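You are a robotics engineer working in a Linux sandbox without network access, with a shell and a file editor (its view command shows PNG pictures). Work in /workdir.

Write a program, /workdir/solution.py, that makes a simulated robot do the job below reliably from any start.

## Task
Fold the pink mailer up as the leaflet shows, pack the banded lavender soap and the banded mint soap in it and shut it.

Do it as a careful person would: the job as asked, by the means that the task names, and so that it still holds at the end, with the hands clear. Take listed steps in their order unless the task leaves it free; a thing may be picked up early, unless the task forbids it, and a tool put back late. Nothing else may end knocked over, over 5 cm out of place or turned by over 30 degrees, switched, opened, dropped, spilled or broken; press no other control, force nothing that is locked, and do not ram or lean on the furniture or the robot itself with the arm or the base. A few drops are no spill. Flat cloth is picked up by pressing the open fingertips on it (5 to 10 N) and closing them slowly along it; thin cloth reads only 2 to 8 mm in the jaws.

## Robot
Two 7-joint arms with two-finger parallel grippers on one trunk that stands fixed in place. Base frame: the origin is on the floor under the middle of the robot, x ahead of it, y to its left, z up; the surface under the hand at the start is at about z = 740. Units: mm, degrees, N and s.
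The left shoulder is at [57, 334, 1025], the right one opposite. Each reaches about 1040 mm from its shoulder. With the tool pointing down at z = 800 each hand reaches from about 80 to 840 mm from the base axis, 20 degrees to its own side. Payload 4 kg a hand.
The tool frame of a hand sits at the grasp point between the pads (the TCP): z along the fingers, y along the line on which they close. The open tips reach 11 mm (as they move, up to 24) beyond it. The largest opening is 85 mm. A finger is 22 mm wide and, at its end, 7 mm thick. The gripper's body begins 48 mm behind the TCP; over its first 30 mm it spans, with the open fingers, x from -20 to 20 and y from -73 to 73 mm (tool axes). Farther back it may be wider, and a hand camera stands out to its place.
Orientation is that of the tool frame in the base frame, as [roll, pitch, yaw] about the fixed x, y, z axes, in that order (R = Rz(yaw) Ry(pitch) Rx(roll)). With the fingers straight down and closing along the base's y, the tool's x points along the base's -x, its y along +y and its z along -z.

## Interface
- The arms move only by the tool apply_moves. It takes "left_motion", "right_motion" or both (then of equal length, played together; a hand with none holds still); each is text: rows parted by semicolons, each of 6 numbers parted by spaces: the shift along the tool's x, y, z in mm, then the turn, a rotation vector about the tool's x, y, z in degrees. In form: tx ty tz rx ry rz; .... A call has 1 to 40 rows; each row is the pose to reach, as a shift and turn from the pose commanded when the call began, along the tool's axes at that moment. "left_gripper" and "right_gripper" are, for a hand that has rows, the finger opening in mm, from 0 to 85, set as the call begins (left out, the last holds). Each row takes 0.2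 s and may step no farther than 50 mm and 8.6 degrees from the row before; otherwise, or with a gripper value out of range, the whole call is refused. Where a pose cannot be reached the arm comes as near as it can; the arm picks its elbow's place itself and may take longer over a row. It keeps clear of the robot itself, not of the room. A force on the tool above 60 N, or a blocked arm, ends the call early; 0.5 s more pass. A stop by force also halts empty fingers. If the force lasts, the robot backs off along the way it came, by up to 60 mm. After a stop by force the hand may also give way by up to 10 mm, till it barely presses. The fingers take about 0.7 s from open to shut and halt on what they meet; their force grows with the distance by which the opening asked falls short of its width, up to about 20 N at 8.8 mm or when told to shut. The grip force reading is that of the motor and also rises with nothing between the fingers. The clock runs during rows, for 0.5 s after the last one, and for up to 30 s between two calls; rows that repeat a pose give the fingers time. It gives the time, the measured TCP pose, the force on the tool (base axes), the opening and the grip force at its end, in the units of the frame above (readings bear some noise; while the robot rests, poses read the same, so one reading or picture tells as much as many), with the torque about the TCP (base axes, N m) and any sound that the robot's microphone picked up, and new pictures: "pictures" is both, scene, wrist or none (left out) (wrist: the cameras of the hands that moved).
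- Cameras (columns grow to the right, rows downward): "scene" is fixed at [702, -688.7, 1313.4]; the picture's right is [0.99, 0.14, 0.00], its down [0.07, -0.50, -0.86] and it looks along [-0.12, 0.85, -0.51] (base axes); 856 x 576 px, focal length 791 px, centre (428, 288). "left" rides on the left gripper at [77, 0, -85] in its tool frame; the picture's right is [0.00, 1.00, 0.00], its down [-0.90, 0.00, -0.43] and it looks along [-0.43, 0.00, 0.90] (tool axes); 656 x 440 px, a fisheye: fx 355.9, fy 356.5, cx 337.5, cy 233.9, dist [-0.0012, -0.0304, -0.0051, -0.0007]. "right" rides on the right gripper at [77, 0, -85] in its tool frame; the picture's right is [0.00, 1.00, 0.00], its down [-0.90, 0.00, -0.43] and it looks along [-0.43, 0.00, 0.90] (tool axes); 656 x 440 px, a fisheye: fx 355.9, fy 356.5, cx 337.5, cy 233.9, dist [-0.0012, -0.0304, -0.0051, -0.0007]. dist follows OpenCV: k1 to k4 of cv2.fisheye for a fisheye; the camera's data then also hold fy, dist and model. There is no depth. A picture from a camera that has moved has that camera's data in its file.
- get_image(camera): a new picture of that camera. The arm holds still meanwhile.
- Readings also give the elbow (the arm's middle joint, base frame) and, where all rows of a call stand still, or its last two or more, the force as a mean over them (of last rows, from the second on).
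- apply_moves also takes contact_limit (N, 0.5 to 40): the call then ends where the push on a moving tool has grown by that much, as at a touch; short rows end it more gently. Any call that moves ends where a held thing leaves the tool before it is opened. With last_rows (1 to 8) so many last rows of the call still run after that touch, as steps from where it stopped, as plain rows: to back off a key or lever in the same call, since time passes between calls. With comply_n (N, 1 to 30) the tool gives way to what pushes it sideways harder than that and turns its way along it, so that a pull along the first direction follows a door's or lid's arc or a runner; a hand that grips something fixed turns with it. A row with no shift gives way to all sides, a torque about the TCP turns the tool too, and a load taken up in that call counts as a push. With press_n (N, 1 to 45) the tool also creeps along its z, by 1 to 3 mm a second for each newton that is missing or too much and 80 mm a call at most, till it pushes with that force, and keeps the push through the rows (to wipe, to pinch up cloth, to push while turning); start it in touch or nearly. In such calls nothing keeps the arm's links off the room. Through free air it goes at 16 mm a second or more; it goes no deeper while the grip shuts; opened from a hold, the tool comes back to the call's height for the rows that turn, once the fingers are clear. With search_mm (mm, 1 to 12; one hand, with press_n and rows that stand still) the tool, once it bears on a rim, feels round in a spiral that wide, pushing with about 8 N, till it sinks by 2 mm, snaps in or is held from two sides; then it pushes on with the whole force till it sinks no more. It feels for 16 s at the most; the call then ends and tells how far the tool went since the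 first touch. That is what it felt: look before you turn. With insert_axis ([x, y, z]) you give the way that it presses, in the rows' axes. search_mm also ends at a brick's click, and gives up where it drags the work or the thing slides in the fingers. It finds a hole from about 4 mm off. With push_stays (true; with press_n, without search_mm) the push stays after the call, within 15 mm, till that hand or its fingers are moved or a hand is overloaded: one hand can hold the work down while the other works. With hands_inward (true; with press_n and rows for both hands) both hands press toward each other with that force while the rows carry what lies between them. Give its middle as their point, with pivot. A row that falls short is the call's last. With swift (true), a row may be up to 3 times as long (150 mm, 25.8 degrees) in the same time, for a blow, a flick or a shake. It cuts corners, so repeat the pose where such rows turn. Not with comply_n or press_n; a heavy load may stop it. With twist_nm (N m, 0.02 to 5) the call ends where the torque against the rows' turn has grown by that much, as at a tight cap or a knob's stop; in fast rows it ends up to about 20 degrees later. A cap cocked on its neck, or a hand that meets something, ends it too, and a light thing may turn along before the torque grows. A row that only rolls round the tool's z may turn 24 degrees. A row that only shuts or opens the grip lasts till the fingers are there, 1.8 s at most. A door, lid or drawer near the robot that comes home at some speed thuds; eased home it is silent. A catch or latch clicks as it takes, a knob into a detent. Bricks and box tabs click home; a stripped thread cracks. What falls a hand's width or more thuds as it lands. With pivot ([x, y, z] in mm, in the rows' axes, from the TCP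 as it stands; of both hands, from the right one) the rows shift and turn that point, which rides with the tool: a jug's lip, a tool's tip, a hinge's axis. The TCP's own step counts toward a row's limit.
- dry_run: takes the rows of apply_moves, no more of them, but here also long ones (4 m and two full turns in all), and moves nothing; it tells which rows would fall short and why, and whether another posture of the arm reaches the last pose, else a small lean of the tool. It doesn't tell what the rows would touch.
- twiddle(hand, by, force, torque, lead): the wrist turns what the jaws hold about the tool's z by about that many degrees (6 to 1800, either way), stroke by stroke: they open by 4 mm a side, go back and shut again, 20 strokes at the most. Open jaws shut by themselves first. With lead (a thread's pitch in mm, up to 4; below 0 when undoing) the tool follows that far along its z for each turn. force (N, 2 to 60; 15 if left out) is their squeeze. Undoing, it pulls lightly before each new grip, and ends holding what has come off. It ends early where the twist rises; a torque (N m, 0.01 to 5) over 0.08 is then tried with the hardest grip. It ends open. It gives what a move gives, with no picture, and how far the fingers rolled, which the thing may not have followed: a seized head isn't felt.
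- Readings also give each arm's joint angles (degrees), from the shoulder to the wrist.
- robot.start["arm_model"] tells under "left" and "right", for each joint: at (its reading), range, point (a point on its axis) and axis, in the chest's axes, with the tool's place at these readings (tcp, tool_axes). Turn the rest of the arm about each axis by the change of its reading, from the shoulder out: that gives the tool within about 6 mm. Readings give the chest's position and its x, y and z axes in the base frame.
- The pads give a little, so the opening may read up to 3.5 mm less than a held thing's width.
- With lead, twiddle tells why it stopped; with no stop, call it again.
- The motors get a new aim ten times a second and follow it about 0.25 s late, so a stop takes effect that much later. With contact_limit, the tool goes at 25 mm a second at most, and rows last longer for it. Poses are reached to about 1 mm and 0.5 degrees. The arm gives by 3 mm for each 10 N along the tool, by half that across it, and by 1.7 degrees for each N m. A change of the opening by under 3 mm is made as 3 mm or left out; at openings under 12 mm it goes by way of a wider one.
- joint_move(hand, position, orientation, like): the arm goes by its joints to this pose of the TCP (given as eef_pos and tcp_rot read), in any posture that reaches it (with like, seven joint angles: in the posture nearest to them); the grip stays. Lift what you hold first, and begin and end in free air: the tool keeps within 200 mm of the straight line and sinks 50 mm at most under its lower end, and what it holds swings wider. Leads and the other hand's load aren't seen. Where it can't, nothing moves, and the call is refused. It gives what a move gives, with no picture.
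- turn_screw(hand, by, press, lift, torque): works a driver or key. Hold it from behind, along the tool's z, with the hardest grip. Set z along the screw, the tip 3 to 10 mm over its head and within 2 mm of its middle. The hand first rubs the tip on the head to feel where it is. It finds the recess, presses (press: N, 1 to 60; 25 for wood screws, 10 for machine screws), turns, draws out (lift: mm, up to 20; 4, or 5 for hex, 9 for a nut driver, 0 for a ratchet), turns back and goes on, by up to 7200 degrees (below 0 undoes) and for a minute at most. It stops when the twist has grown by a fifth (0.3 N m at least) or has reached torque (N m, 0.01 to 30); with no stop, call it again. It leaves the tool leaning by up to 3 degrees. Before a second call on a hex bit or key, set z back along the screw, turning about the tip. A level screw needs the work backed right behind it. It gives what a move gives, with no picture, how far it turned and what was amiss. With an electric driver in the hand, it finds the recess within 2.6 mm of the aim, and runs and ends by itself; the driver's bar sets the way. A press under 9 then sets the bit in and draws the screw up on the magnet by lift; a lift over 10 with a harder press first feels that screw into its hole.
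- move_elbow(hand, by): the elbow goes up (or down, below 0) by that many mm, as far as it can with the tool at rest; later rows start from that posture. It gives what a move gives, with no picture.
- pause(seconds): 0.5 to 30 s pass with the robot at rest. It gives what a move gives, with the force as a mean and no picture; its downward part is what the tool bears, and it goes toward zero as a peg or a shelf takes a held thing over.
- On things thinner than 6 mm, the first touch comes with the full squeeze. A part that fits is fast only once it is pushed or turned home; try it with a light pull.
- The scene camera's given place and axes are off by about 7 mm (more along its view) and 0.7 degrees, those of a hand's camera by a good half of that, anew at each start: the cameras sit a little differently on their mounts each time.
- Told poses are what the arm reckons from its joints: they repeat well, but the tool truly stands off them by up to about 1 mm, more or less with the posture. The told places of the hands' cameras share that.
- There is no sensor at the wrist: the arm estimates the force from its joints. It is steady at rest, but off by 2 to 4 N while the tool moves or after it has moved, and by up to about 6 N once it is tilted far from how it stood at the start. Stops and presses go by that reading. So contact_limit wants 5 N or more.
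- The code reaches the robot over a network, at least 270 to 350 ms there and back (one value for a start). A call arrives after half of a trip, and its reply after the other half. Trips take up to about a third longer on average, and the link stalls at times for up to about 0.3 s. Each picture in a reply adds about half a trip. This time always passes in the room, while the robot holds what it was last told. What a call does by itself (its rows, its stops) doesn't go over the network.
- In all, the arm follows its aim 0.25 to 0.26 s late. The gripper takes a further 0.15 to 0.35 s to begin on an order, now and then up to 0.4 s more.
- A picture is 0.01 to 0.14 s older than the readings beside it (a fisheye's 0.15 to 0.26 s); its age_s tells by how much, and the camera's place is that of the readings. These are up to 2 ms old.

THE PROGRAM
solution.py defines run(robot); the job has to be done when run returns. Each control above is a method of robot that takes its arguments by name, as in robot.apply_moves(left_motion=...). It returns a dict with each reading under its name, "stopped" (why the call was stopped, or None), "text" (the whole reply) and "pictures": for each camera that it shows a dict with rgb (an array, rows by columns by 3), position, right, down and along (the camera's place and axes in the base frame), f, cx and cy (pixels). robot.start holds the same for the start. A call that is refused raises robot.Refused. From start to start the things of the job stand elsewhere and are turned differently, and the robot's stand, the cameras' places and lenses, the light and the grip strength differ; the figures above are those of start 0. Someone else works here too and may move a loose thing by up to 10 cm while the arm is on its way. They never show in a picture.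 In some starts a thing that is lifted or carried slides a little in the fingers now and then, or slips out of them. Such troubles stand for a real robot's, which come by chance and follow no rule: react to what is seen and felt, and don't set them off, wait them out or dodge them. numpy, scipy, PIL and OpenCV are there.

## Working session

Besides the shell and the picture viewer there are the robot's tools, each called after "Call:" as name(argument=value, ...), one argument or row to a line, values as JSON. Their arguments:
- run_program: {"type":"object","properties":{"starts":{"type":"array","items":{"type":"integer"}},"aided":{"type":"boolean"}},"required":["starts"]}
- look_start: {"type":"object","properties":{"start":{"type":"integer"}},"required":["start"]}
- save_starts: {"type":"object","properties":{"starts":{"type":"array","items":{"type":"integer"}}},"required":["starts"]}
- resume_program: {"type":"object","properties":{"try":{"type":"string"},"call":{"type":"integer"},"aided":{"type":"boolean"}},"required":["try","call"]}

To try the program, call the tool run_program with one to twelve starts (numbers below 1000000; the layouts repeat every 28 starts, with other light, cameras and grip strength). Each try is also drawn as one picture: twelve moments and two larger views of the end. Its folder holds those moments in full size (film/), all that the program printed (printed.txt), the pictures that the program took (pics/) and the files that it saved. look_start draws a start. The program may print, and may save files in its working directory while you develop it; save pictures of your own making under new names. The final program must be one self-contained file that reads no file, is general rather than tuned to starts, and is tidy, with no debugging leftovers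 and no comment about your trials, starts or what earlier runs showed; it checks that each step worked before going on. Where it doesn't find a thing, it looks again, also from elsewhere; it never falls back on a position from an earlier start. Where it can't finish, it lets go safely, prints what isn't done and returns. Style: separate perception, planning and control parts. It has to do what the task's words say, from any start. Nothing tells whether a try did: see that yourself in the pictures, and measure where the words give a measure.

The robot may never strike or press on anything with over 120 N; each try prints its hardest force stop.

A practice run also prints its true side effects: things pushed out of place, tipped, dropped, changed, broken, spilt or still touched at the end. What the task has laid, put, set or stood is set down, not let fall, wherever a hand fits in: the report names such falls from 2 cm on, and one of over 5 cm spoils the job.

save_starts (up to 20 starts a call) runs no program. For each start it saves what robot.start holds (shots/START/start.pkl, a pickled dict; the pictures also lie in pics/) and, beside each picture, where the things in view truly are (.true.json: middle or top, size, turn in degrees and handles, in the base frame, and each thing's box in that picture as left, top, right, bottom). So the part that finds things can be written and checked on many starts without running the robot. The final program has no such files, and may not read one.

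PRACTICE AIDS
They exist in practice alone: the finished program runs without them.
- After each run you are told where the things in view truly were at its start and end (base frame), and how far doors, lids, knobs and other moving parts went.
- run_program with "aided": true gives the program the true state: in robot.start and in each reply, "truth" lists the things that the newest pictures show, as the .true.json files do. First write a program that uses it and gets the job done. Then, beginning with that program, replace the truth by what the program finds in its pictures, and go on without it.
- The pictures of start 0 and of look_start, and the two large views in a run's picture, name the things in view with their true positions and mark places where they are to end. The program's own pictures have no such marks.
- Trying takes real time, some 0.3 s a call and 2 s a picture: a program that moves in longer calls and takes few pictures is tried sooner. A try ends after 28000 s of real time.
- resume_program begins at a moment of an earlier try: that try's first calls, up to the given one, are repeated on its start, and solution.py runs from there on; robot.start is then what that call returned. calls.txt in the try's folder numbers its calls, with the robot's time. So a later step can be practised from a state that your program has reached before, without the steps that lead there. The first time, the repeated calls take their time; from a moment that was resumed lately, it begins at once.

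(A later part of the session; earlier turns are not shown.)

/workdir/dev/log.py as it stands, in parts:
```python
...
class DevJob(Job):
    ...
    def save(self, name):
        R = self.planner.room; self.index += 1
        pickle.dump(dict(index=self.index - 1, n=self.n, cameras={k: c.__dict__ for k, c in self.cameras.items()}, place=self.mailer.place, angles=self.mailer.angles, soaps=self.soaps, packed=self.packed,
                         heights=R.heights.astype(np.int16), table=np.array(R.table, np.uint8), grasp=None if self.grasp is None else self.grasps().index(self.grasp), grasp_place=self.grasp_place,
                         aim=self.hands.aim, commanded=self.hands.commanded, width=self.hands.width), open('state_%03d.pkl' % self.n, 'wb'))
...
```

```bash
cd /workdir && cat runs/085_start387/printed.txt | cut -c1-260 && ls runs/085_start387/pics && cat dev/log.py && cat mk
```

```text
way 0 left at [-1.3  0.6 -0.5]
m0 L-1 TF57 FW90 BW89 LW102 RW101 w70.5 give [ 0.2 -0.7  0.1] STOP[496] stopped in row 2 (right hand): the held thing left the tool; the comma L501l e(1.3 -0.5 0.5) LOW87/0 LWT110/93 LIW88/0 LFE96/0 LBE90/0 LW91/102 RWT104/91 RBE76/90 at[-1.3  0.6 -0.5] F[-1. 
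m1 L13 TF86 FW90 BW91 LW102 RW101 w70.5 give [ 0.5 -0.2  1.4] at[-1.3  0.6 -0.5] F[-0.  3.  5.]
m2 L8 TF104 FW90 BW91 LW102 RW101 w44.7 give [-0.1 -0.9  1.8] at[ 0.6  1.8 -0.5] F[-1.  1.  4.]
m3 L66 TF106 FW90 BW91 LW101 RW101 w44.7 give [ 0.5 -0.3  0.6] at[ 1.5  9.1 -3.5] F[-2.  2.  3.]
m4 L68 TF105 FW89 BW91 LW101 RW101 w44.7 give [ 0.4 -0.3  2.9] at[ 0.7  7.9 -2.5] F[-1. -1.  3.]
m5 L79 TF99 FW89 BW91 LW101 RW106 w46.5 give [1.5 5.6 9.9] at[-0.3  7.8 -2.5] F[ 2.  7. 21.]
m6 L79 TF99 FW89 BW91 LW101 RW106 w43.2 give [-0.5  0.6 -1.3] STOP[510] stopped in row 3 (left hand): the held thing left the tool; the comman at[-0.3  7.8 -2.5] F[-1.  1.  2.]
after L TF FW BW LW RW 79.2/98.8/89.4/91.0/101.3/106.4 79.2/98.8/89.4/91.0/101.3/106.4 79.2/98.8/89.4/91.0/101.3/106.4
first pic 3 517 [  0.   70.  224.2]
first pic 4 519 [  0.   40.  264.2]
re0 L79 TF99 FW89 BW91 LW101 RW106 w0.0 give [-0.1  0.7 -1.8] at[-0.3  7.8 -2.5] F[-2.  1. -0.]
re1 L81 TF97 FW89 BW90 LW101 RW108 w0.0 give [ 0.3  1.7 21.4] at[-0.3  7.8 -2.5] F[-6. -8. 51.]
re2 L84 TF95 FW89 BW90 LW101 RW112 w0.0 give [ 0.4  2.3 18.5] at[-0.3  7.8 -2.5] F[-5. -7. 44.]
re3 L84 TF95 FW89 BW89 LW101 RW114 w0.0 give [-0.3  0.4 -1.5] at[-0.3  7.8 -2.5] F[-1.  2.  0.]
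after L TF FW BW LW RW 83.5/95.1/89.4/89.4/101.3/114.0 83.5/95.1/89.4/89.4/101.3/114.0 83.5/95.1/89.4/89.4/101.3/114.0
second pic 6 532 [  0.   70.  224.2]
second pic 7 534 [  0.   40.  264.2]
re0 L84 TF95 FW89 BW89 LW101 RW114 w0.0 give [-0.6  1.3 -1.6] at[-0.3  7.8 -2.5] F[-2. -0. -1.]
re1 L92 TF88 FW89 BW91 LW101 RW101 w0.0 give [0.2 1.1 3.3] at[ 0.4  9.9 -2.5] F[-3. -2. 12.]
re2 L92 TF88 FW89 BW91 LW101 RW101 w0.0 give [0.2 1.6 3.3] at[ 0.4  9.9 -2.5] F[-2. -1. 11.]
re3 L92 TF88 FW89 BW91 LW101 RW101 w0.0 give [-0.2  0.9 -1.2] at[ 0.4  9.9 -2.5] F[-2.  0.  0.]
after L TF FW BW LW RW 91.5/88.1/89.3/91.0/101.3/101.3 91.5/88.1/89.3/91.0/101.3/101.3 91.5/88.1/89.3/91.0/101.3/101.3
third pic 9 547 [  0.   70.  224.2]
third pic 10 549 [  0.   40.  264.2]
FW89 BW91 L92 TF88 LOW90 LWT93 LIW86 LFE90 LBE90 LW101 ROW90 RWT91 RIW89 RFE90 RBE90 RW101
calls 550 sim 1525 real 111 {'apply_moves': [32, 91], 'pause': [12, 57]}
553_scene.json
553_scene.png
558_left.json
558_left.png
559_scene.json
559_scene.png
575_left.json
575_left.png
577_left.json
577_left.png
578_scene.json
578_scene.png
590_left.json
590_left.png
592_left.json
592_left.png
593_scene.json
593_scene.png
605_left.json
605_left.png
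607_left.json
607_left.png
608_scene.json
608_scene.png

# ---- development wrapper
import time, pickle, traceback, zlib, base64
np.set_printoptions(precision=1, suppress=True, linewidth=200)
OFFLINE = False
SHORT = lambda n: ''.join(w[0] for w in n.split()).upper()

class DevJob(Job):
    VERBOSE = False
    def __init__(self, robot):
        super().__init__(robot)
        self.truth, self.line, self.t0, self.n = {}, [], time.time(), 0
        self.spent = {}
        hands = self.hands; call, picture = hands.call, hands.picture
        def note(o):
            self.n += 1
            for t in o.get('truth') or []: self.truth[t['name']] = t
        def call2(control, **kw):
            t = hands.reading['time_s']
            try: return call(control, **kw)
            finally:
                c = self.spent.setdefault(control, [0, 0]); c[0] += 1; c[1] += round(hands.reading['time_s'] - t)
                note(hands.reading)
                if hands.reading['stopped']: self.say('STOP[%d] %s' % (self.n, hands.reading['stopped'][:70]))
                if 'out of reach' in hands.reading['text']: self.say('SHORT[%d] <<%s>> %s' % (self.n, ' '.join(l for l in hands.reading['text'].split('\n') if 'out of reach' in l)[:400], [hands.joints(h) for h in HANDS]))
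                if hands.reading.get('heard'): self.say('heard:' + hands.reading['heard'])
        def picture2(camera):
            o = robot.get_image(camera=camera); note(o); self.pics.append((camera, o['pictures'][camera], o.get('truth'))); return o['pictures'][camera]
        bear = hands.bear_down
        def bear2(hand, force, idle):
            f0, n0 = hands.force(hand) - idle, self.n
            if OFFLINE: return
            try: bear(hand, force, idle)
            finally: self.say('H%s>%s/%.0f' % (f0.round().astype(int), (hands.force(hand) - idle).round().astype(int), hands.give(hand)[2]) + 'x%d' % (self.n - n0))
        hands.bear_down = bear2
        hands.call, hands.picture, self.pics = call2, picture2, []
        route = self.planner.route
        def route2(trip):
            r = route(trip)
            if r.score < -8: pickle.dump({**trip.__dict__, 'mailer': (trip.mailer.place, trip.mailer.angles)}, open('%sroute_%03d.pkl' % ('/workdir/tmp/' * OFFLINE, self.n), 'wb'))
            self.last_route[trip.hand] = 'rt%s%.0f(%s)' % (trip.hand[0], r.score, self.why(trip, r)) if r.score < 4 or self.VERBOSE else None
            return r
        self.last_route, self.index = {}, 0
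        if 'STATE' in globals(): self.restore(pickle.loads(zlib.decompress(base64.b64decode(STATE))))
        self.planner.route = route2
    def why(self, trip, r):
        P = self.planner; arm = P.arms[trip.hand]; others, joints, now, poses, mailer, other_holds = trip.others, trip.joints, trip.now, trip.poses, trip.mailer, trip.other_holds
        drop, q = r.swings[-1]; course, short = arm.follow(q[None], key_poses([drop] + poses)[None]); balls = arm.balls(course)
        risen, sh = arm.follow(joints[None], key_poses([now, r.rise])[None]); legs = [risen[0, -1]] + [q for _, q in r.swings]
        sw = min(P.swing_clearance(trip, a, b[None], keep_out(mailer))[0] for a, b in zip(legs, legs[1:]))
        v = dict(j=arm.margin(course).min(), t=trunk_clearance(balls).min() / 2, r=P.room.clearance(balls, RADII).min() / 2 + 5, a=arm_clearance(balls, others, not other_holds).min() / 2 + 5, sw=sw - 15, sh=15 - 3 * short[0], up=15 - 3 * sh[0])
        return ' '.join('%s%.0f' % (k, x + 15 * (k == 'sw')) for k, x in v.items() if x < 12) + ' x%d' % len(r.swings) * (len(r.swings) > 1)
    def travel(self, hand, *a, **k):
        self.last_route[hand] = None
        try: super().travel(hand, *a, **k)
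        finally:
            if self.last_route.get(hand): self.say(self.last_route[hand])
    def grasps(self):
        K = self.recipe; return K.pinches + K.presses + [g for s in K.walls + K.lid for g, _ in s.ways] + K.far_presses
    def save(self, name):
        R = self.planner.room; self.index += 1
        pickle.dump(dict(index=self.index - 1, n=self.n, cameras={k: c.__dict__ for k, c in self.cameras.items()}, place=self.mailer.place, angles=self.mailer.angles, soaps=self.soaps, packed=self.packed,
                         heights=R.heights.astype(np.int16), table=np.array(R.table, np.uint8), grasp=None if self.grasp is None else self.grasps().index(self.grasp), grasp_place=self.grasp_place,
                         aim=self.hands.aim, commanded=self.hands.commanded, width=self.hands.width), open('state_%03d.pkl' % self.n, 'wb'))
    def restore(self, s):
        for k, c in self.cameras.items(): c.__dict__.update(s['cameras'][k])
        self.mailer = Mailer(s['place'], s['angles']); self.soaps, self.packed, self.index, self.n = s['soaps'], s['packed'], s['index'], s['n']
        def carve(R, *a): R.heights, R.table = s['heights'].astype(float), s['table']
        old, Room.carve = Room.carve, carve; self.planner.room = Room([0]); Room.carve = old; self.sites = Sites(self.planner)
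        self.grasp, self.grasp_place = None if s['grasp'] is None else self.grasps()[s['grasp']], s['grasp_place']
        if s['aim']: self.hands.aim, self.hands.commanded, self.hands.width = s['aim'], s['commanded'], s['width']
    def tasks(self): return list(super().tasks())[self.index:]
    def say(self, text): self.line.append(text)
    def flush(self):
        if self.line: print(' '.join(self.line), flush=True); self.line = []
    def true_mailer(self):
        t = self.truth.get('pink mailer')
        if t is None: return None
        return Mailer((*t['centre'][:2], t['yaw']), [self.truth.get('pink mailer ' + n.replace('wing', 'lid wing'), {}).get('now', 0) for n in Mailer.NAMES])
    def errors(self):
        t = self.true_mailer()
        if t is None: return ''
        d = place_of(inverse(t.frame) @ self.mailer.frame)
        return 'e(%.1f %.1f %.1f)' % tuple(d) + ''.join(' %s%.0f/%.0f' % (SHORT(n), a, b) for n, a, b in zip(Mailer.NAMES, self.mailer.angles, t.angles) if abs(a - b) > 7)
    def look(self, hand, step=None):
        crease = step and step.crease
        try: view = super().look(hand, step)
        finally: self.say('L%d%s' % (self.n, hand[0]) + (' %s=%.0f' % (SHORT(crease), self.mailer[crease]) if crease else '') + ' ' + self.errors())
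        return view
    def survey(self):
        super().survey(); self.say('%s %s' % (self.mailer.place, self.errors()))
        for n, p in self.soaps.items():
            t = self.truth.get('banded %s soap' % n)
            self.say('%s %s' % (n[0], p.round()) + (' e%s' % np.r_[p[:2] - t['centre'][:2], wrap(p[2] + 90 - t['yaw'], 180)] if t else ''))
    def slide(self, grasp, path):
        self.say('slide%s%s %s>%s' % ('P' * (grasp in self.recipe.presses), grasp.hand[0], self.mailer.place.round(), path[-1].round())); super().slide(grasp, path)
    def pick_up(self, name, grips, halves=()):
        pick = super().pick_up(name, grips, halves)
        self.say('pick %s %s t%d s%d sc%.0f w%.0f' % (name[0], pick.hand[0], pick.grip.tilt, pick.grip.size, pick.score, self.hands.opening(pick.hand))); return pick
    def perform(self, stroke, *a, **k):
        self.say(('G' if isinstance(stroke, Grasp) else 'S') + '%d%s' % (self.n, stroke.hand[0])); super().perform(stroke, *a, **k)
    def persist(self, name, task):
        def task2(again):
            self.say('[%d %.0fs] %s:' % (self.n, self.hands.reading['time_s'], name.replace('folding the ', '')))
            if not again and not OFFLINE: self.save(name)
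            try: task(again)
            finally: self.flush()
        return super().persist(name, task2)

def run(robot):
    job = DevJob(robot)
    try: experiment(job) if 'experiment' in globals() else job.run()
    except Exception: job.flush(); print(traceback.format_exc()[-1200:])
    t = job.true_mailer()
    if t is not None: print(' '.join('%s%.0f' % (SHORT(n), a) for n, a in zip(Mailer.NAMES[1:], t.angles[1:])))
    print('calls', job.n, 'sim %.0f real %.0f' % (job.hands.reading['time_s'], time.time() - job.t0), job.spent)
    if not OFFLINE:
        pickle.dump(([(c, {k: v for k, v in p.items() if k != 'rgb'}, t) for c, p, t in job.pics], {k: c.__dict__ for k, c in job.cameras.items()}), open('log.pkl', 'wb'))

def show(J, tag, names='BW L LW LOW LWT LIW LFE LBE', hand=None):
    t = J.true_mailer(); a = dict(zip(map(SHORT, Mailer.NAMES), t.angles)); r = J.hands.reading
    print(tag, ' '.join('%s%.0f' % (n, a[n]) for n in names.split()), *([] if hand is None else ['w%.1f' % J.hands.opening(hand), 'give', J.mailer.frame[:3, :3].T @ J.hands.give(hand)]), *J.line, flush=True); J.line = []
def stepwise(J, stroke, names, tag=''):
    F = J.mailer.frame; J.travel(stroke.hand, [F @ p for p in poses_of(stroke.moves)])
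    for i, m in enumerate(stroke.moves):
        J.hands.play(stroke.hand, [m], F); show(J, '%s%d' % (tag, i), names, stroke.hand)
def watch(J, tag, names, n=4, dt=3):
    out = []
    for i in range(n):
        t = J.true_mailer(); a = dict(zip(map(SHORT, Mailer.NAMES), t.angles)); out.append('/'.join('%.1f' % a[n] for n in names.split())); J.hands.call('pause', seconds=dt)
    print(tag, names, *out, flush=True)
def go(J, hand, moves, names, tag):
    s = Stroke(hand, moves); F = J.mailer.frame; H = J.hands; J.travel(hand, [F @ p for p in poses_of(s.moves)])
    for i, m in enumerate(s.moves):
        H.play(hand, [m], F); J.say('F%s' % (F[:3, :3].T @ H.reading[hand + '_force']).round()); show(J, '%s%d' % (tag, i), names, hand)
#!/usr/bin/env python
"""mk [state.pkl] [experiment.py]"""
import sys,glob,zlib,base64
s=''.join(open(f).read() for f in sorted(glob.glob('/workdir/src/*.py'))+['/workdir/dev/log.py'])
for a in sys.argv[1:]: s+='\nSTATE=%r\n'%base64.b64encode(zlib.compress(open(a,'rb').read())).decode() if a.endswith('.pkl') else '\n'+open(a).read()
open('/workdir/solution.py','w').write(s)
```

```bash
cd /workdir && cat src/20_see.py
```

```text
# ====================================================================================== perception


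class Camera:
    """What has been learnt about a camera: the table's colour in it, and how it sits off its told place."""

    def __init__(self, name):
        self.cast = None
        self.error = np.zeros(6)
        self.doubt = np.repeat((8.0, 0.8) if name == 'scene' else (4.0, 0.4), 3)


class View:
    """A picture, with its colours told apart by how they differ from the table's."""

    def __init__(self, picture, camera):
        self.camera = camera
        self.told = pose(picture['position'], np.array([picture[axis] for axis in ('right', 'down', 'along')]).T)
        self.focal = np.array([picture['f'], picture.get('fy', picture['f'])])
        self.centre = np.array([picture['cx'], picture['cy']]) - 0.5
        self.lens = np.r_[1, picture['dist']] if picture.get('model') == 'fisheye' else None
        rgb = cv2.GaussianBlur(picture['rgb'].astype(np.float32), (0, 0), 0.8)
        chroma = np.log((rgb[..., ::2] + 4) / (rgb[..., 1:2] + 4))
        self.grey, lit = rgb.mean(-1), rgb.max(-1) > 22
        if camera.cast is None:
            camera.cast = self.table_colour(chroma[rgb[..., 1] > 45])
        red, blue = np.moveaxis(chroma - camera.cast.astype(np.float32), -1, 0)
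        self.pinkness = np.minimum.reduce([red, 0.73 * (red + blue), 0.3 + red - blue + red.clip(0) / 3]) * lit - 0.26
        self.table = (abs(red + 0.05) < 0.13) & (abs(blue + 0.03) < 0.13) & lit
        self.backdrop = self.table | (blue < -0.08) & lit
        pink = (self.pinkness > 0).astype(np.uint8)
        self.vote = pink - self.table.astype(np.float32)
        # The leaflet's drawings are pink as well; the paper that shows between them gives them away.
        between = cv2.morphologyEx(pink, cv2.MORPH_CLOSE, np.ones((41, 41))) > pink
        paper = between & ~self.table & (self.grey > 0.9 * np.percentile(self.grey[pink > 0], 60) if pink.any() else False)
        self.paper = cv2.erode(paper.astype(np.uint8), np.ones((3, 3))) > 0
        self.soaps = {'lavender': (blue > 0.45) & (blue > red + 0.05) & lit, 'mint': (red < -0.25) & (blue < 0) & lit}

    @staticmethod
    def table_colour(chroma):
        """The least red of the colours that fill much of the picture."""
        bins = np.arange(-0.8, 0.8, 0.02)
        shares = ndimage.uniform_filter(np.histogram2d(*chroma.T, bins=bins)[0], 5) * 25 / len(chroma)
        peaks = np.argwhere((shares == ndimage.maximum_filter(shares, 5)) & (shares >= min(0.05, shares.max())))
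        return np.median(chroma[np.linalg.norm(chroma - bins[peaks[0]] - 0.01, axis=1) < 0.07], axis=0)

    @property
    def frame(self):
        return self.told @ pose(self.camera.error[:3], from_rotvec(self.camera.error[3:]))

    def project(self, points):
        local = apply(inverse(self.frame), points)
        aside = np.hypot(local[..., 0], local[..., 1]) + 1e-9
        angle = np.minimum(np.arctan2(aside, local[..., 2]), 1.4)
        radius = np.tan(angle) if self.lens is None else angle * np.polyval(self.lens[::-1], angle ** 2)
        return self.centre + self.focal * local[..., :2] * (radius / aside)[..., None]

    def on_plane(self, pixels, height):
        """Where the rays through some pixels meet a level plane."""
        offset = (pixels - self.centre) / self.focal
        radius = np.linalg.norm(offset, axis=-1, keepdims=True) + 1e-9
        angle = np.arctan(radius) if self.lens is None else radius
        for _ in range(0 if self.lens is None else 4):
            angle = radius / np.polyval(self.lens[::-1], angle ** 2)
        frame = self.frame
        rays = np.concatenate([offset / radius * np.sin(angle), np.cos(angle)], -1) @ frame[:3, :3].T
        return frame[:3, 3] + rays * (height - frame[2, 3]) / np.minimum(rays[..., 2:], -0.02)

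    @staticmethod
    def sample(image, pixels, smooth=False):
        rows_columns = np.moveaxis(pixels[..., ::-1], -1, 0)
        return ndimage.map_coordinates(image, rows_columns, order=int(smooth), cval=0)

    def inside(self, pixels, border=4):
        return ((pixels > border) & (pixels < np.array(self.table.shape[::-1]) - 1 - border)).all(-1)

    def faces(self, mailer):
        """For each point of the outlines, the face of the card that is turned toward the camera."""
        frames = mailer.frame @ mailer.panel_frames()
        return np.sign(((self.frame[:3, 3] - frames[:, :3, 3]) * frames[:, :3, 2]).sum(1))[EDGE_PANELS]

    def outline(self, mailer, faces, shifts=0):
        return self.project(apply(mailer.frame, mailer.locate(EDGE_PANELS, EDGE_POINTS + shifts, faces)))

    def silhouette(self, mailer):
        pixels = np.round(self.outline(mailer, self.faces(mailer)) * 8).astype(np.int32)
        mask = np.zeros(self.table.shape, np.uint8)
        for index in range(len(Mailer.NAMES)):
            cv2.fillPoly(mask, [pixels[EDGE_PANELS == index]], 1, shift=3)
        return mask

    def agreement(self, mailer):
        covered = self.silhouette(mailer) > 0
        return self.vote[covered].sum() - 8 * self.paper[covered].sum()


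class EdgeMatch:
    """Pairs the points on the mailer's silhouette with the nearest places where pink gives way to the background."""

    def __init__(self, view, mailer, reach):
        self.view, self.faces = view, view.faces(mailer)
        pixels = view.outline(mailer, self.faces)
        along = view.outline(mailer, self.faces, EDGE_NORMALS[:, ::-1] * (1, -1)) - pixels
        normals = along[:, ::-1] * (1, -1) / (np.linalg.norm(along, axis=1, keepdims=True) + 1e-9)
        normals *= np.sign(((view.outline(mailer, self.faces, EDGE_NORMALS) - pixels) * normals).sum(1))[:, None]
        mask = view.silhouette(mailer)
        bare = view.inside(pixels) & (view.sample(mask, pixels + 2.5 * normals) + view.sample(mask, pixels + 7 * normals) == 0)
        steps = np.arange(-reach, reach + 1.0)
        lines = pixels[:, None] + normals[:, None] * steps[:, None]
        profile = view.sample(view.pinkness, lines, smooth=True)
        crossing = (profile[:, :-1] > 0) & (profile[:, 1:] <= 0)
        crossing &= view.sample(view.backdrop, lines[:, :-1] + 5 * normals[:, None])
        offsets = steps[:-1] + profile[:, :-1] / np.maximum(profile[:, :-1] - profile[:, 1:], 1e-6)
        offsets = np.where(crossing, offsets, np.inf)
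        offsets = offsets[np.arange(len(pixels)), abs(offsets).argmin(1)]
        self.used = bare & np.isfinite(offsets)
        self.normals = normals[self.used]
        self.targets = pixels[self.used] + self.normals * offsets[self.used, None]
        belied = (view.sample(view.table, pixels - 4 * normals) | (view.sample(view.pinkness, pixels + 4 * normals) > 0))
        self.hits, self.misses = (bare & (abs(offsets) < 2)).sum(), (bare & belied).sum()

    def residuals(self, mailer):
        return ((self.view.outline(mailer, self.faces)[self.used] - self.targets) * self.normals).sum(1)


def fit_mailer(views, expected, calibrate=()):
    """Fits place and angles to the edges in some views, and with them the errors of the cameras to calibrate.

    Gives the mailer, the number of edge points that bear it out and the number that belie it.
    """
    count = len(Mailer.NAMES)
    prior = np.concatenate([expected.place, expected.angles] + [np.zeros(6) for _ in calibrate])
    doubt = np.concatenate([(50, 50, 20), expected.spread()] + [camera.doubt for camera in calibrate])
    values = np.concatenate([prior[:3 + count]] + [camera.error for camera in calibrate])

    def unpack(values):
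        for camera, error in zip(calibrate, values[3 + count:].reshape(-1, 6)):
            camera.error = error
        return Mailer(values[:3], values[3:3 + count])

    def residuals(values):
        mailer = unpack(values)
        return np.concatenate([match.residuals(mailer) for match in matches])

    for reach in (20, 16, 12, 8, 5, 4, 3, 3):
        matches = [EdgeMatch(view, unpack(values), reach) for view in views]
        now = residuals(values)
        weights = 0.5 / (1 + (now / (reach / 3)) ** 2)
        jacobian = np.array([(residuals(values + 0.05 * unit) - now) / 0.05 for unit in np.eye(len(values))])
        values = values - np.linalg.solve(jacobian * weights @ jacobian.T + np.diag(doubt ** -2),
                                          jacobian @ (weights * now) + (values - prior) / doubt ** 2)
    matches = [EdgeMatch(view, unpack(values), 3) for view in views]
    return unpack(values), sum(match.hits for match in matches), sum(match.misses for match in matches)


def search_place(views, mailer, span, turn):
    """The place near the mailer's present one at which its panels best cover what is pink."""
    points = mailer.locate(EDGE_PANELS[::5], (EDGE_POINTS - 5 * EDGE_NORMALS)[::5])
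    best = mailer.place
    for span, step, turn, yaw_step in ((span, 20, turn, 10), (20, 5, 10, 2.5)):
        shifts = np.arange(-span, span + 1, step)
        places = best + np.stack(np.meshgrid(shifts, shifts, np.arange(-turn, turn + 0.1, yaw_step)), -1).reshape(-1, 3)
        moved = placed(places, points) + (0, 0, TABLE_Z)
        votes = sum(view.sample(view.vote, view.project(moved)).sum(1) for view in views)
        best = places[votes.argmax()]
    return mailer.at(best)


def search_angle(views, mailer, crease, angles, variants=({},)):
    """The angle of one crease, and the variant of some others, at which the silhouette best covers what is pink.

    In doubt the mailer stays as it is.
    """
    changes = [{name: angle for name, angle in variant.items() if abs(angle - mailer[name]) > 15} for variant in variants]
    choices = [mailer.bent({**change, crease: angle}) for change in changes for angle in angles]
    votes = [sum(view.agreement(choice) for view in views) - 4 * abs(choice[crease] - mailer[crease]) for choice in choices]
    stays = max(votes) < sum(view.agreement(mailer) for view in views) + 40
    return mailer if stays else choices[np.argmax(votes)]


def find_mailer(views, expected, step=None):
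    """The mailer as the views show it, or None. It may have been moved, and a step's crease may have any angle."""
    def guesses():
        raised_by = max(24, expected['back wall'])
        rocked = expected.bent({'base': raised_by, 'back wall': raised_by})
        shapes = (expected, rocked) if rocked.rocks and expected['front wall'] > 55 else (expected,)
        for span, turn in ((0, 0), (140, 40), (200, 180)):
            for shape in shapes:
                guess = search_place(views, shape, span, turn) if span else shape
                yield guess
                if guess['back wall'] > 15:
                    yield search_angle(views, guess, 'back wall', guess['back wall'] + np.arange(-20, 21, 4))

    for guess in guesses():
        mailer, hits, misses = fit_mailer(views, guess)
        other = search_angle(views, mailer, step.crease, range(step.lowest, 125, 6), step.variants) if step else mailer
        if other is not mailer:
            guess = guess.bent({name: other[name] for name in (step.crease, *step.along)})
            mailer, hits, misses = fit_mailer(views, guess.at(mailer.place))
        if hits > 50 and misses < hits / 6:
            return Mailer(mailer.place, np.where(abs(guess.angles) > 10, mailer.angles, guess.angles)).bent({'base': 0})
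    return None


def find_blank(views, calibrate):
    """Searches for the flat blank around the largest pink patches on the table."""
    cells = np.stack(np.meshgrid(np.arange(100, 1200, 8.0), np.arange(-1100, 1100, 8.0), [TABLE_Z + CARD]), -1)[:, :, 0]
    pink = sum(view.sample(view.vote, view.project(cells)) for view in views) > 0
    labels, _ = ndimage.label(ndimage.binary_opening(pink, iterations=2))
    sizes = np.bincount(labels.ravel())[1:]
    for label in np.argsort(-sizes)[:min(3, (sizes > 300).sum())] + 1:
        x, y, _ = cells[labels == label].mean(0)
        blank = search_place(views, Mailer((x, y, 0)), 160, 180)
        blank, hits, misses = fit_mailer(views, blank, calibrate)
        if hits > 150 and misses < hits / 6:
            return blank
    return None


def find_soap(view, name, bottom=TABLE_Z):
    """The frames (y along the bar) at which a bar of soap fits the patches of its colour, the best fitting first."""
    mask = cv2.morphologyEx(view.soaps[name].astype(np.uint8), cv2.MORPH_OPEN, np.ones((2, 2)), anchor=(0, 0))
    pixels = np.argwhere(mask & view.soaps[name])[:, ::-1].astype(float)
    points = view.on_plane(pixels, bottom + SOAP[2] * 0.7)[:, :2]
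    corners = np.array([(x, y, z) for x in (-0.5, 0.5) for y in (-0.5, 0.5) for z in (0, 1)]) * (SOAP[1], SOAP[0], SOAP[2])
    directions = np.c_[cos(np.arange(0, 360, 15)), sin(np.arange(0, 360, 15))].T
    found = []
    while len(points) > 60 and len(found) < 4:
        seeds = points[::len(points) // 30]
        middle = seeds[(np.linalg.norm(points - seeds[:, None], axis=-1) < 45).sum(1).argmax()]
        for radius in (90, 75, 62):
            own = np.linalg.norm(points - middle, axis=1) < radius
            middle = (points[own].min(0) + points[own].max(0)) / 2
        extent = (pixels[own] @ directions).max(0)
        scale = np.linalg.norm(view.frame[:3, 3] - (*middle, bottom)) / view.focal[0]

        def gaps(values):
            seen = view.project(placed(values[None, :3], corners)[0] + (0, 0, bottom))
            return np.r_[((seen @ directions).max(0) - extent) * scale - values[3], values[3] - 1]

        axis = np.linalg.eigh(np.cov(points[own].T) + np.eye(2))[1][:, 1] if own.sum() > 2 else (1, 0)
        fit = least_squares(gaps, (*middle, bearing(axis) - 90, 1), loss='soft_l1', f_scale=1.5)
        cut_off = not view.inside(pixels[own], 2).all()
        found.append(SoapSighting(fit.x[:3], np.sqrt(np.mean(fit.fun ** 2)) + 5 * cut_off, scale))
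        pixels, points = pixels[~own], points[~own]
    return sorted((sighting for sighting in found if sighting.misfit < 3.2), key=lambda sighting: sighting.misfit)


def locate_soap(views, name, room, near=None):
    """The place on the table that most views give for a soap, or None."""
    sightings = [sighting for view in views for sighting in find_soap(view, name)
                 if room.lookup(room.to_edge, sighting.place) > 0
                 and (near is None or np.linalg.norm(sighting.place[:2] - near[:2]) < 200)]

    def doubt(one):
        return one.misfit * one.grain / sum(np.linalg.norm(one.place[:2] - other.place[:2]) < 25 for other in sightings) ** 2

    return min(sightings, key=doubt).place if sightings else None


def soap_in_box(view, name, mailer):
    """Where in the mailer's frame a soap shows inside the box, or None."""
    pixels = np.argwhere(view.soaps[name])[:, ::-1]
    points = apply(inverse(mailer.frame), view.on_plane(pixels, TABLE_Z + CARD + SOAP[2]))[:, :2]
    points = points[(abs(points) < (HALF_WIDTH - 4, HALF_DEPTH + 2)).all(1)]
    area = len(points) * (np.linalg.norm(view.frame[:3, 3] - mailer.frame[:3, 3]) / view.focal[0]) ** 2
    return np.median(points, axis=0) if area > 350 else None


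@dataclass
class SoapSighting:
    place: np.ndarray
    misfit: float  # mm
    grain: float   # mm for each pixel


class Room:
    """The table and what stands on it. A spot is known to be free where a camera sees the table through it."""

    CELL = 10.0
    CORNER = np.array([0.0, -1300.0, TABLE_Z])
    SHAPE = (130, 260, 46)
    TALLEST = 290

    def __init__(self, views=(), mailer=None):
        cells = np.moveaxis(np.indices(self.SHAPE), 0, -1) * self.CELL + self.CORNER
        self.table = self.heights = np.zeros(self.SHAPE[:2])
        if views:
            self.carve(cells[:, :, :int(self.TALLEST / self.CELL)], views, mailer)
        else:
            self.heights = self.TALLEST * (cells[:, :, 0, 0] > 300)
        self.space = ndimage.distance_transform_edt(cells[..., 2] >= TABLE_Z + self.heights[..., None]) * self.CELL
        self.to_things = self.signed_distance(self.heights > 0)
        self.to_edge = self.signed_distance(self.table == 0)

    def carve(self, cells, views, mailer):
        free, ground = np.zeros(cells.shape[:3], bool), np.zeros(cells.shape[:2], bool)
        for view in views:
            mask = self.flat_ground(view, mailer)
            seen = view.sample(mask, view.project(cells))
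            free |= seen
            # The table's side has the colour of its top, so a spot must pass a little lower down as well.
            ground |= seen[:, :, 0] & view.sample(mask, view.project(cells[:, :, 0] - (0, 0, 25)))
        labels, _ = ndimage.label(ndimage.binary_opening(ground, iterations=2))
        ground = np.argwhere(labels == np.bincount(labels[labels > 0]).argmax())[:, ::-1].astype(np.int32)
        self.table = cv2.fillConvexPoly(np.zeros(self.SHAPE[:2], np.uint8), cv2.convexHull(ground), 1)
        corners = cv2.boxPoints(cv2.minAreaRect(ground))
        top = cv2.fillConvexPoly(np.zeros_like(self.table), np.round(corners).astype(np.int32), 1)
        heights = np.where(free.any(2), free.argmax(2) * self.CELL, self.TALLEST)
        self.heights = ndimage.grey_opening(heights * ndimage.binary_erosion(top, iterations=3), size=2)
        spots = cells[:, :, 0, :2]
        self.trim_leaflet(spots, views, mailer.place[:2])
        # A table may well stand against a wall with the long side that is turned away from the robot.
        corners = corners[:, ::-1] * self.CELL + self.CORNER[:2]
        across = min((corners[1] - corners[0], corners[2] - corners[1]), key=np.linalg.norm)
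        across = across / np.linalg.norm(across) * np.sign(across @ corners.mean(0))
        self.heights[spots @ across > (corners @ across).max()] = 1000

    def trim_leaflet(self, spots, views, near):
        """Cuts the nearest tall block back to the leaning board on which the views agree, if there is one."""
        distances = np.where(self.heights >= self.TALLEST, np.linalg.norm(spots - near, axis=-1), np.inf)
        if distances.min() > 700:
            return
        labels, _ = ndimage.label(self.heights > 0)
        block = labels == labels.flat[distances.argmin()]
        corners = cv2.approxPolyDP(cv2.convexHull(spots[block].astype(np.float32)), 14, True)[:, 0]
        sides = [side for side in zip(corners, np.roll(corners, 1, axis=0)) if np.linalg.norm(side[1] - side[0]) > 250]
        if not sides:
            return
        first, last = min(sides, key=lambda side: np.linalg.norm(np.mean(side, axis=0) - near))
        back = (last - first)[::-1] * (1, -1) / np.linalg.norm(last - first)
        back *= np.sign(back @ (first - near))
        foot = np.pad(np.linspace(first, last, 70)[8:-8], ((0, 0), (0, 1))) + (0, 0, TABLE_Z)

        def agreement(lean):
            face = foot + np.arange(20, 220, 5)[:, None, None] * np.r_[back * sin(lean), cos(lean)]
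            prints = []
            for view in views:
                pixels = view.project(face)
                if view.inside(pixels).mean() > 0.8:
                    grey = np.log(view.sample(view.grey, pixels) + 10)
                    detail = np.clip(ndimage.gaussian_filter(grey, 1.5) - ndimage.gaussian_filter(grey, 5), -0.15, 0.15)
                    prints.append(detail.ravel())
            return np.sort(np.triu(np.corrcoef(prints), 1).ravel())[-2:].mean() if len(prints) > 1 else 0

        score, lean = max((agreement(lean), lean) for lean in range(4, 50, 2))
        if score > 0.4:
            face = ((spots - first) @ back + 15) * cos(lean) / sin(lean)
            self.heights[block] = np.clip(face, 20, self.heights)[block]

    @staticmethod
    def flat_ground(view, mailer):
        """The pixels that show the table, the flat blank or a soap."""
        mask = view.table | (view.silhouette(mailer) > 0) & (view.pinkness > 0)
        mask = mask.astype(np.uint8)
        for name in SOAPS:
            for sighting in find_soap(view, name):
                rim = [(31 * x, 45 * y, z) for x in (-1, 1) for y in (-1, 1) for z in (0, SOAP[2])]
                pixels = view.project(apply(on_table(*sighting.place), rim)).astype(np.int32)
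                cv2.fillConvexPoly(mask, cv2.convexHull(pixels), 1)
        blank = cv2.dilate(view.silhouette(mailer), np.ones((9, 9)))
        mask = cv2.morphologyEx(mask, cv2.MORPH_CLOSE, np.ones((3, 3))) | blank & cv2.dilate(mask, np.ones((9, 9)))
        _, labels, stats, _ = cv2.connectedComponentsWithStats(cv2.erode(mask, np.ones((3, 3))), connectivity=4)
        return (labels > 0) & (stats[labels, cv2.CC_STAT_AREA] > 2500)

    def signed_distance(self, mask):
        cells = np.where(mask, 0.5 - ndimage.distance_transform_edt(mask), ndimage.distance_transform_edt(~mask) - 0.5)
        return cells * self.CELL

    def lookup(self, grid, points):
        index = np.round((points[..., :grid.ndim] - self.CORNER[:grid.ndim]) / self.CELL).astype(int)
        return grid[tuple(np.moveaxis(np.clip(index, 0, np.array(grid.shape) - 1), -1, 0))]

    def clearance(self, balls, radii):
        above = np.maximum(0, balls[..., 2] - TABLE_Z - self.CELL * self.SHAPE[2])
        return (self.lookup(self.space, balls) + above - radii).min(-1)
```

```bash
cd /workdir && grep -l "RW" runs/*/printed.txt | head -50; for f in runs/*/printed.txt; do echo -n "$f: "; grep -E "^FW[0-9]+ BW" $f | tail -1 | grep -oE " (L|TF|LW|RW)-?[0-9]+" | tr -d '\n'; echo; done | awk 'NF>1' | tail -40; grep -n "linspace(-5, 1[0-9][0-9], 1[0-9])" -r keep tmp/*.py | grep -v "end > 0" | cut -c1-170 | tail -20
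```

```text
runs/011_start10/printed.txt
runs/012_start10/printed.txt
runs/013_start10/printed.txt
runs/027_start22/printed.txt
runs/028_start22/printed.txt
runs/029_start22/printed.txt
runs/031_start22/printed.txt
runs/032_start22/printed.txt
runs/033_start22/printed.txt
runs/034_start22/printed.txt
runs/038_start0/printed.txt
runs/038_start22/printed.txt
runs/039_start22/printed.txt
runs/040_start22/printed.txt
runs/041_start22/printed.txt
runs/042_start0/printed.txt
runs/042_start22/printed.txt
runs/043_start0/printed.txt
runs/044_start0/printed.txt
runs/045_start237/printed.txt
runs/045_start245/printed.txt
runs/046_start245/printed.txt
runs/047_start245/printed.txt
runs/048_start245/printed.txt
runs/049_start245/printed.txt
runs/050_start245/printed.txt
runs/051_start245/printed.txt
runs/052_start245/printed.txt
runs/053_start245/printed.txt
runs/054_start245/printed.txt
runs/055_start245/printed.txt
runs/056_start282/printed.txt
runs/056_start289/printed.txt
runs/056_start299/printed.txt
runs/056_start304/printed.txt
runs/057_start304/printed.txt
runs/058_start304/printed.txt
runs/059_start299/printed.txt
runs/061_start299/printed.txt
runs/062_start299/printed.txt
runs/063_start299/printed.txt
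runs/064_start299/printed.txt
runs/065_start299/printed.txt
runs/066_start299/printed.txt
runs/067_start311/printed.txt
runs/067_start327/printed.txt
runs/068_start327/printed.txt
runs/069_start327/printed.txt
runs/070_start327/printed.txt
runs/071_start323/printed.txt
runs/045_start245/printed.txt:  L-0 TF1 LW1 RW0
runs/046_start245/printed.txt:  L0 TF1 LW1 RW0
runs/047_start245/printed.txt:  L1 TF1 LW0 RW0
runs/048_start245/printed.txt:  L1 TF1 LW2 RW0
runs/049_start245/printed.txt:  L-0 TF1 LW1 RW0
runs/050_start245/printed.txt:  L0 TF0 LW0 RW0
runs/051_start245/printed.txt:  L0 TF1 LW0 RW0
runs/052_start245/printed.txt:  L1 TF1 LW1 RW0
runs/053_start245/printed.txt:  L-0 TF1 LW0 RW0
runs/054_start245/printed.txt:  L1 TF1 LW1 RW0
runs/055_start245/printed.txt:  L1 TF1 LW1 RW0
runs/056_start282/printed.txt:  L90 TF90 LW101 RW132
runs/056_start289/printed.txt:  L1 TF1 LW0 RW0
runs/056_start299/printed.txt:  L-0 TF0 LW0 RW0
runs/056_start304/printed.txt:  L0 TF0 LW0 RW0
runs/057_start304/printed.txt:  L-0 TF-0 LW0 RW0
runs/058_start304/printed.txt:  L0 TF-0 LW0 RW0
runs/059_start299/printed.txt:  L-0 TF0 LW0 RW0
runs/061_start299/printed.txt:  L0 TF0 LW0 RW0
runs/062_start299/printed.txt:  L-0 TF0 LW0 RW0
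runs/063_start299/printed.txt:  L0 TF0 LW0 RW0
runs/064_start299/printed.txt:  L-0 TF0 LW0 RW0
runs/065_start299/printed.txt:  L-0 TF0 LW0 RW0
runs/066_start299/printed.txt:  L-0 TF0 LW1 RW0
runs/067_start311/printed.txt:  L91 TF89 LW101 RW101
runs/067_start327/printed.txt:  L1 TF-1 LW-1 RW0
runs/068_start327/printed.txt:  L5 TF0 LW-0 RW0
runs/069_start327/printed.txt:  L1 TF0 LW1 RW0
runs/070_start327/printed.txt:  L0 TF0 LW1 RW0
runs/071_start323/printed.txt:  L0 TF0 LW0 RW0
runs/071_start332/printed.txt:  L1 TF1 LW9 RW0
runs/072_start323/printed.txt:  L-0 TF0 LW0 RW0
runs/073_start332/printed.txt:  L-2 TF1 LW6 RW0
runs/074_start332/printed.txt:  L1 TF1 LW4 RW0
runs/075_start332/printed.txt:  L0 TF1 LW9 RW0
runs/076_start332/printed.txt:  L0 TF1 LW8 RW0
runs/077_start332/printed.txt:  L-1 TF0 LW8 RW0
runs/079_start345/printed.txt:  L0 TF-1 LW0 RW0
runs/080_start345/printed.txt:  L1 TF1 LW0 RW0
runs/085_start387/printed.txt:  L92 TF88 LW101 RW101
keep/src_067/40_strokes.py:261:    path = [behind(a) for a in np.linspace(-5, 166, 15)]
keep/src_044/40_strokes.py:260:    path = [behind(a) for a in np.linspace(-5, 172, 15)]
keep/src_038/40_strokes.py:258:    path = [behind(a) for a in np.linspace(-5, 172, 15)]
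keep/src_056/40_strokes.py:262:    path = [behind(a) for a in np.linspace(-5, 172, 15)]
keep/src_071/40_strokes.py:261:    path = [behind(a) for a in np.linspace(-5, 166, 15)]
keep/src_083/40_strokes.py:280:    path = [behind(a) for a in np.linspace(-5, 166, 15)]
keep/src_081/40_strokes.py:280:    path = [behind(a) for a in np.linspace(-5, 166, 15)]
keep/src_034/40_strokes.py:256:    path = [behind(a) for a in np.linspace(-5, 172, 15)]
keep/src_033/40_strokes.py:235:    path = [behind(a) for a in np.linspace(-5, 172, 15)]
keep/src_036/40_strokes.py:256:    path = [behind(a) for a in np.linspace(-5, 172, 15)]
keep/src_084/40_strokes.py:280:    path = [behind(a) for a in np.linspace(-5, 166, 15)]
keep/src_046/40_strokes.py:260:    path = [behind(a) for a in np.linspace(-5, 172, 15)]
keep/src_078/40_strokes.py:279:    path = [behind(a) for a in np.linspace(-5, 166, 15)]
keep/src_082/40_strokes.py:280:    path = [behind(a) for a in np.linspace(-5, 166, 15)]
tmp/all.py:982:    path = [behind(a) for a in np.linspace(-5, 172, 15)]
```

```bash
cd /workdir && ls -ld --time-style=+%H:%M runs/0[6-8]* | awk '{print $6,$7}' | tr '\n' ';'; echo; grep -h "^calls" runs/08*/printed.txt runs/07*/printed.txt | cut -c1-60; nproc
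```

```text
10:50 runs/060_start299;10:51 runs/061_start299;10:53 runs/062_start299;10:56 runs/063_start299;10:57 runs/064_start299;11:04 runs/065_start299;11:06 runs/066_start299;12:02 runs/067_start311;11:48 runs/067_start327;12:40 runs/068_start327;12:48 runs/069_start327;12:57 runs/070_start327;13:17 runs/071_start323;13:58 runs/071_start332;14:14 runs/072_start323;15:00 runs/073_start332;15:06 runs/074_start332;15:15 runs/075_start332;15:22 runs/076_start332;15:31 runs/077_start332;16:15 runs/078_start345;16:15 runs/078_start362;16:33 runs/079_start345;16:44 runs/080_start345;17:17 runs/081_start351;17:20 runs/081_start360;17:50 runs/082_start342;17:28 runs/082_start355;18:21 runs/083_start383;18:39 runs/083_start385;19:15 runs/084_start387;19:14 runs/084_start411;19:49 runs/085_start387;
calls 265 sim 514 real 420 {'apply_moves': [111, 252], 'join
calls 466 sim 1278 real 1745 {'apply_moves': [332, 919], 'jo
calls 557 sim 1488 real 1935 {'apply_moves': [407, 1203], 'j
calls 459 sim 1263 real 1555 {'apply_moves': [327, 953], 'pa
calls 104 sim 280 real 275 {'apply_moves': [73, 203], 'joint
calls 268 sim 754 real 941 {'apply_moves': [191, 590], 'join
calls 524 sim 1504 real 1996 {'apply_moves': [364, 1090], 'j
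calls 518 sim 1439 real 1947 {'apply_moves': [361, 1078], 'j
calls 476 sim 1360 real 1835 {'apply_moves': [341, 1035], 'j
calls 550 sim 1525 real 111 {'apply_moves': [32, 91], 'pause
calls 275 sim 758 real 385 {'apply_moves': [28, 71], 'joint_
calls 156 sim 433 real 890 {'apply_moves': [102, 380], 'join
calls 429 sim 1171 real 3322 {'apply_moves': [290, 844], 'jo
calls 107 sim 277 real 352 {'apply_moves': [40, 101], 'joint
calls 331 sim 889 real 201 {'apply_moves': [22, 39], 'joint_
calls 329 sim 881 real 193 {'apply_moves': [15, 34], 'joint_
calls 350 sim 955 real 286 {'apply_moves': [39, 94], 'joint_
calls 350 sim 979 real 284 {'apply_moves': [40, 111], 'joint
calls 416 sim 1106 real 407 {'apply_moves': [79, 218], 'join
calls 505 sim 1351 real 1982 {'apply_moves': [353, 1010], 'j
calls 528 sim 1419 real 1984 {'apply_moves': [384, 1123], 'j
calls 253 sim 509 real 388 {'apply_moves': [96, 236], 'joint
2
```

```bash
cd /workdir && for r in 027 028 029 031 032 033 034 038 039 040 041 042 043 044; do for f in runs/${r}_*/printed.txt; do grep -HE "(LW|RW)=?(8|9|10|11|12)[0-9]" $f | cut -c1-200 | head -6; done; done | head -70; ls tmp/*.py | tr '\n' ' '
```

```text
runs/032_start22/printed.txt:rel [14] t=483 L e(-0.4,-0.7,-0.1) w0 | 516,30 y-90 t0 BW=89 LLW=102 L=-1
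runs/032_start22/printed.txt:rel [30] t=519 R e(-0.5,-0.6,0.7) w0 | 518,29 y-90 t0 L=-1 RLW=102
runs/033_start22/printed.txt:start [2] t=560 L e(-1.8,-2.6,-7.0) w40 | 540,29 y-76 t0 BW=91 FW=90 LBE=90 LFE=90 LIW=88 LLW=102 LOW=90 LWT=91 RLW=102 RWT=92 TF=50
runs/034_start22/printed.txt:rel [27] t=521 R e(-0.2,-0.2,0.4) w0 | 515,28 y-91 t0 BW=89 L=-1 RLW=102
runs/034_start22/printed.txt:rel [44] t=560 L e(0.1,0.1,0.0) w0 | 515,30 y-90 t0 BW=89 LLW=102 L=-1
runs/042_start22/printed.txt:[313 919s] right wing: G315l L324r e(-1.7 -1.3 -0.1) TF121/57 S324r L335r RW=103 e(-1.5 -0.7 0.6) TF121/57
runs/042_start22/printed.txt:[335 1002s] left wing: STOP[336] stopped in row 2 (left hand): the held thing left the tool; the comman G338r L348l e(-1.6 0.1 -0.5) TF121/57 S348l L359l LW=98 e(-0.4 0.2 
runs/042_start22/printed.txt:[359 1086s] lid: STOP[360] stopped in row 2 (right hand): the held thing left the tool; the comma L365l e(0.6 -0.2 -0.3) TF121/57 S365l L378l L=92 e(-2.9 0.2 0.3) LW90/102
runs/042_start22/printed.txt:FW89 BW91 L91 TF89 LOW90 LWT91 LIW88 LFE90 LBE90 LW102 ROW90 RWT93 RIW86 RFE90 RBE90 RW101
tmp/all.py tmp/c1.py tmp/c2.py tmp/cam.py tmp/col.py tmp/d1.py tmp/d2.py tmp/d3.py tmp/e.py tmp/e1.py tmp/e2.py tmp/e3.py tmp/e4.py tmp/e5.py tmp/e_lid.py tmp/ed.py tmp/env.py tmp/g1.py tmp/geo.py tmp/handpic.py tmp/k1.py tmp/k2.py tmp/k3.py tmp/k4.py tmp/k5.py tmp/lib.py tmp/main.py tmp/nullfit.py tmp/orth.py tmp/p1.py tmp/p2.py tmp/p3.py tmp/p4.py tmp/p5.py tmp/p6.py tmp/p7.py tmp/r1.py tmp/r2.py tmp/rect.py tmp/s1.py tmp/survey_main.py tmp/t1.py tmp/t13.py tmp/t14.py tmp/t15.py tmp/t16.py tmp/t17.py tmp/t18.py tmp/t2.py tmp/t3.py tmp/t4.py tmp/t5.py tmp/tab.py tmp/top.py tmp/x1.py tmp/x10.py tmp/x11.py tmp/x12.py tmp/x13.py tmp/x14.py tmp/x15.py tmp/x16.py tmp/x17.py tmp/x2.py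 tmp/x3.py tmp/x4.py tmp/x5.py tmp/x6.py tmp/x7.py tmp/x8.py tmp/x9.py 
```

```bash
cd /workdir && grep -hE "wing:" runs/056_start282/printed.txt runs/067_start311/printed.txt runs/08*/printed.txt runs/078*/printed.txt | cut -c1-200; python - <<'E'
from PIL import Image
ims=[Image.open(f'runs/085_start387/pics/{n}_left.png') for n in (575,590,605,577,592,607)]
W,H=ims[0].size
o=Image.new('RGB',(W*3,H*2))
for i,m in enumerate(ims): o.paste(m,((i%3)*W,(i//3)*H))
o.save('tmp/a.png')
E
```

```text
[371 1032s] right wing: S371r L381r RW=102 e(1.1 -0.6 0.9) LWT92/82 LIW88/98 RWT92/82 RIW88/97
[381 1076s] left wing: STOP[382] stopped in row 2 (left hand): the held thing left the tool; the comman G385r L394l e(2.1 -0.1 -0.1) LWT92/82 LIW88/98 RWT92/82 RIW88/97 S394l L405l LW=103 e(2.8 0.3 -0
[355 938s] right wing: STOP[356] stopped in row 2 (right hand): the held thing left the tool; the comma G359l H[-4  2 16]>[-2  1 23]/14x2 L370r e(-0.3 -0.1 0.1) LWT101/93 S370r L381r RW=98 e(0.3 -1.1 
[381 1019s] left wing: STOP[382] stopped in row 2 (left hand): the held thing left the tool; the comman G385r H[-5 -2 16]>[-3 -2 24]/13x2 L396l e(0.6 -0.4 -0.1) LWT102/93 LBE97/90 S396l L407l LW=99 e(
[395 1066s] right wing: STOP[396] stopped in row 2 (right hand): the held thing left the tool; the comma G399l H[-1  0 11]>[-3  2 26]/17x1 L409r  S409r L419r RW=102 
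[419 1144s] left wing: STOP[420] stopped in row 2 (left hand): the held thing left the tool; the comman G423r H[-3 -1 18]>[-3 -2 24]/13x1 L433l  S433l L444l LW=99 
[485 1271s] right wing: STOP[486] stopped in row 2 (right hand): the held thing left the tool; the comma G489l H[-5 -1 16]>[-3  0 23]/13x2 L500r  S500r L511r RW=98 
[511 1350s] left wing: STOP[512] stopped in row 2 (left hand): the held thing left the tool; the comman G515r H[ 0  1 17]>[-1 -1 24]/13x1 L525l  S525l L535l LW=99 
[389 1045s] right wing: STOP[390] stopped in row 2 (right hand): the held thing left the tool; the comma G393l H[-3  3 21]>[-3  3 21]/9x0 L402r  S402r L412r RW=103 
[412 1125s] left wing: STOP[413] stopped in row 2 (left hand): the held thing left the tool; the comman G416r H[-1 -2 14]>[-1 -2 23]/13x1 L426l  S426l L437l LW=98 
[454 1299s] right wing: STOP[455] stopped in row 2 (left hand): the held thing left the tool; the comman G457l H[-3 -1 22]>[-3 -1 22]/10x0 L464r  S464r L475r RW=103 
[475 1357s] left wing: STOP[476] stopped in row 2 (left hand): the held thing left the tool; the comman G479r H[-2 -3 12]>[-2 -3 22]/19x2 L490l  S490l L501l LW=92 
[446 1219s] right wing: STOP[447] stopped in row 2 (right hand): the held thing left the tool; the comma G450l H[-3 -1 19]>[-2  0 23]/12x1 L459r  S459r L469r RW=99 
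[469 1294s] left wing: STOP[470] stopped in row 2 (left hand): the held thing left the tool; the comman G473r H[-2 -1 12]>[-2 -2 24]/16x2 L484l  S484l L495l LW=98 
[402 1127s] right wing: STOP[403] stopped in row 2 (right hand): the held thing left the tool; the comma G406l H[-2  5  8]>[-3  2 27]/24x2 L417r  S417r L428r RW=101 
[428 1211s] left wing: STOP[429] stopped in row 2 (left hand): the held thing left the tool; the comman G432r H[-1 -2 13]>[-3 -1 25]/15x1 L442l  S442l rtl0(sw22) L452l LW=98 
```

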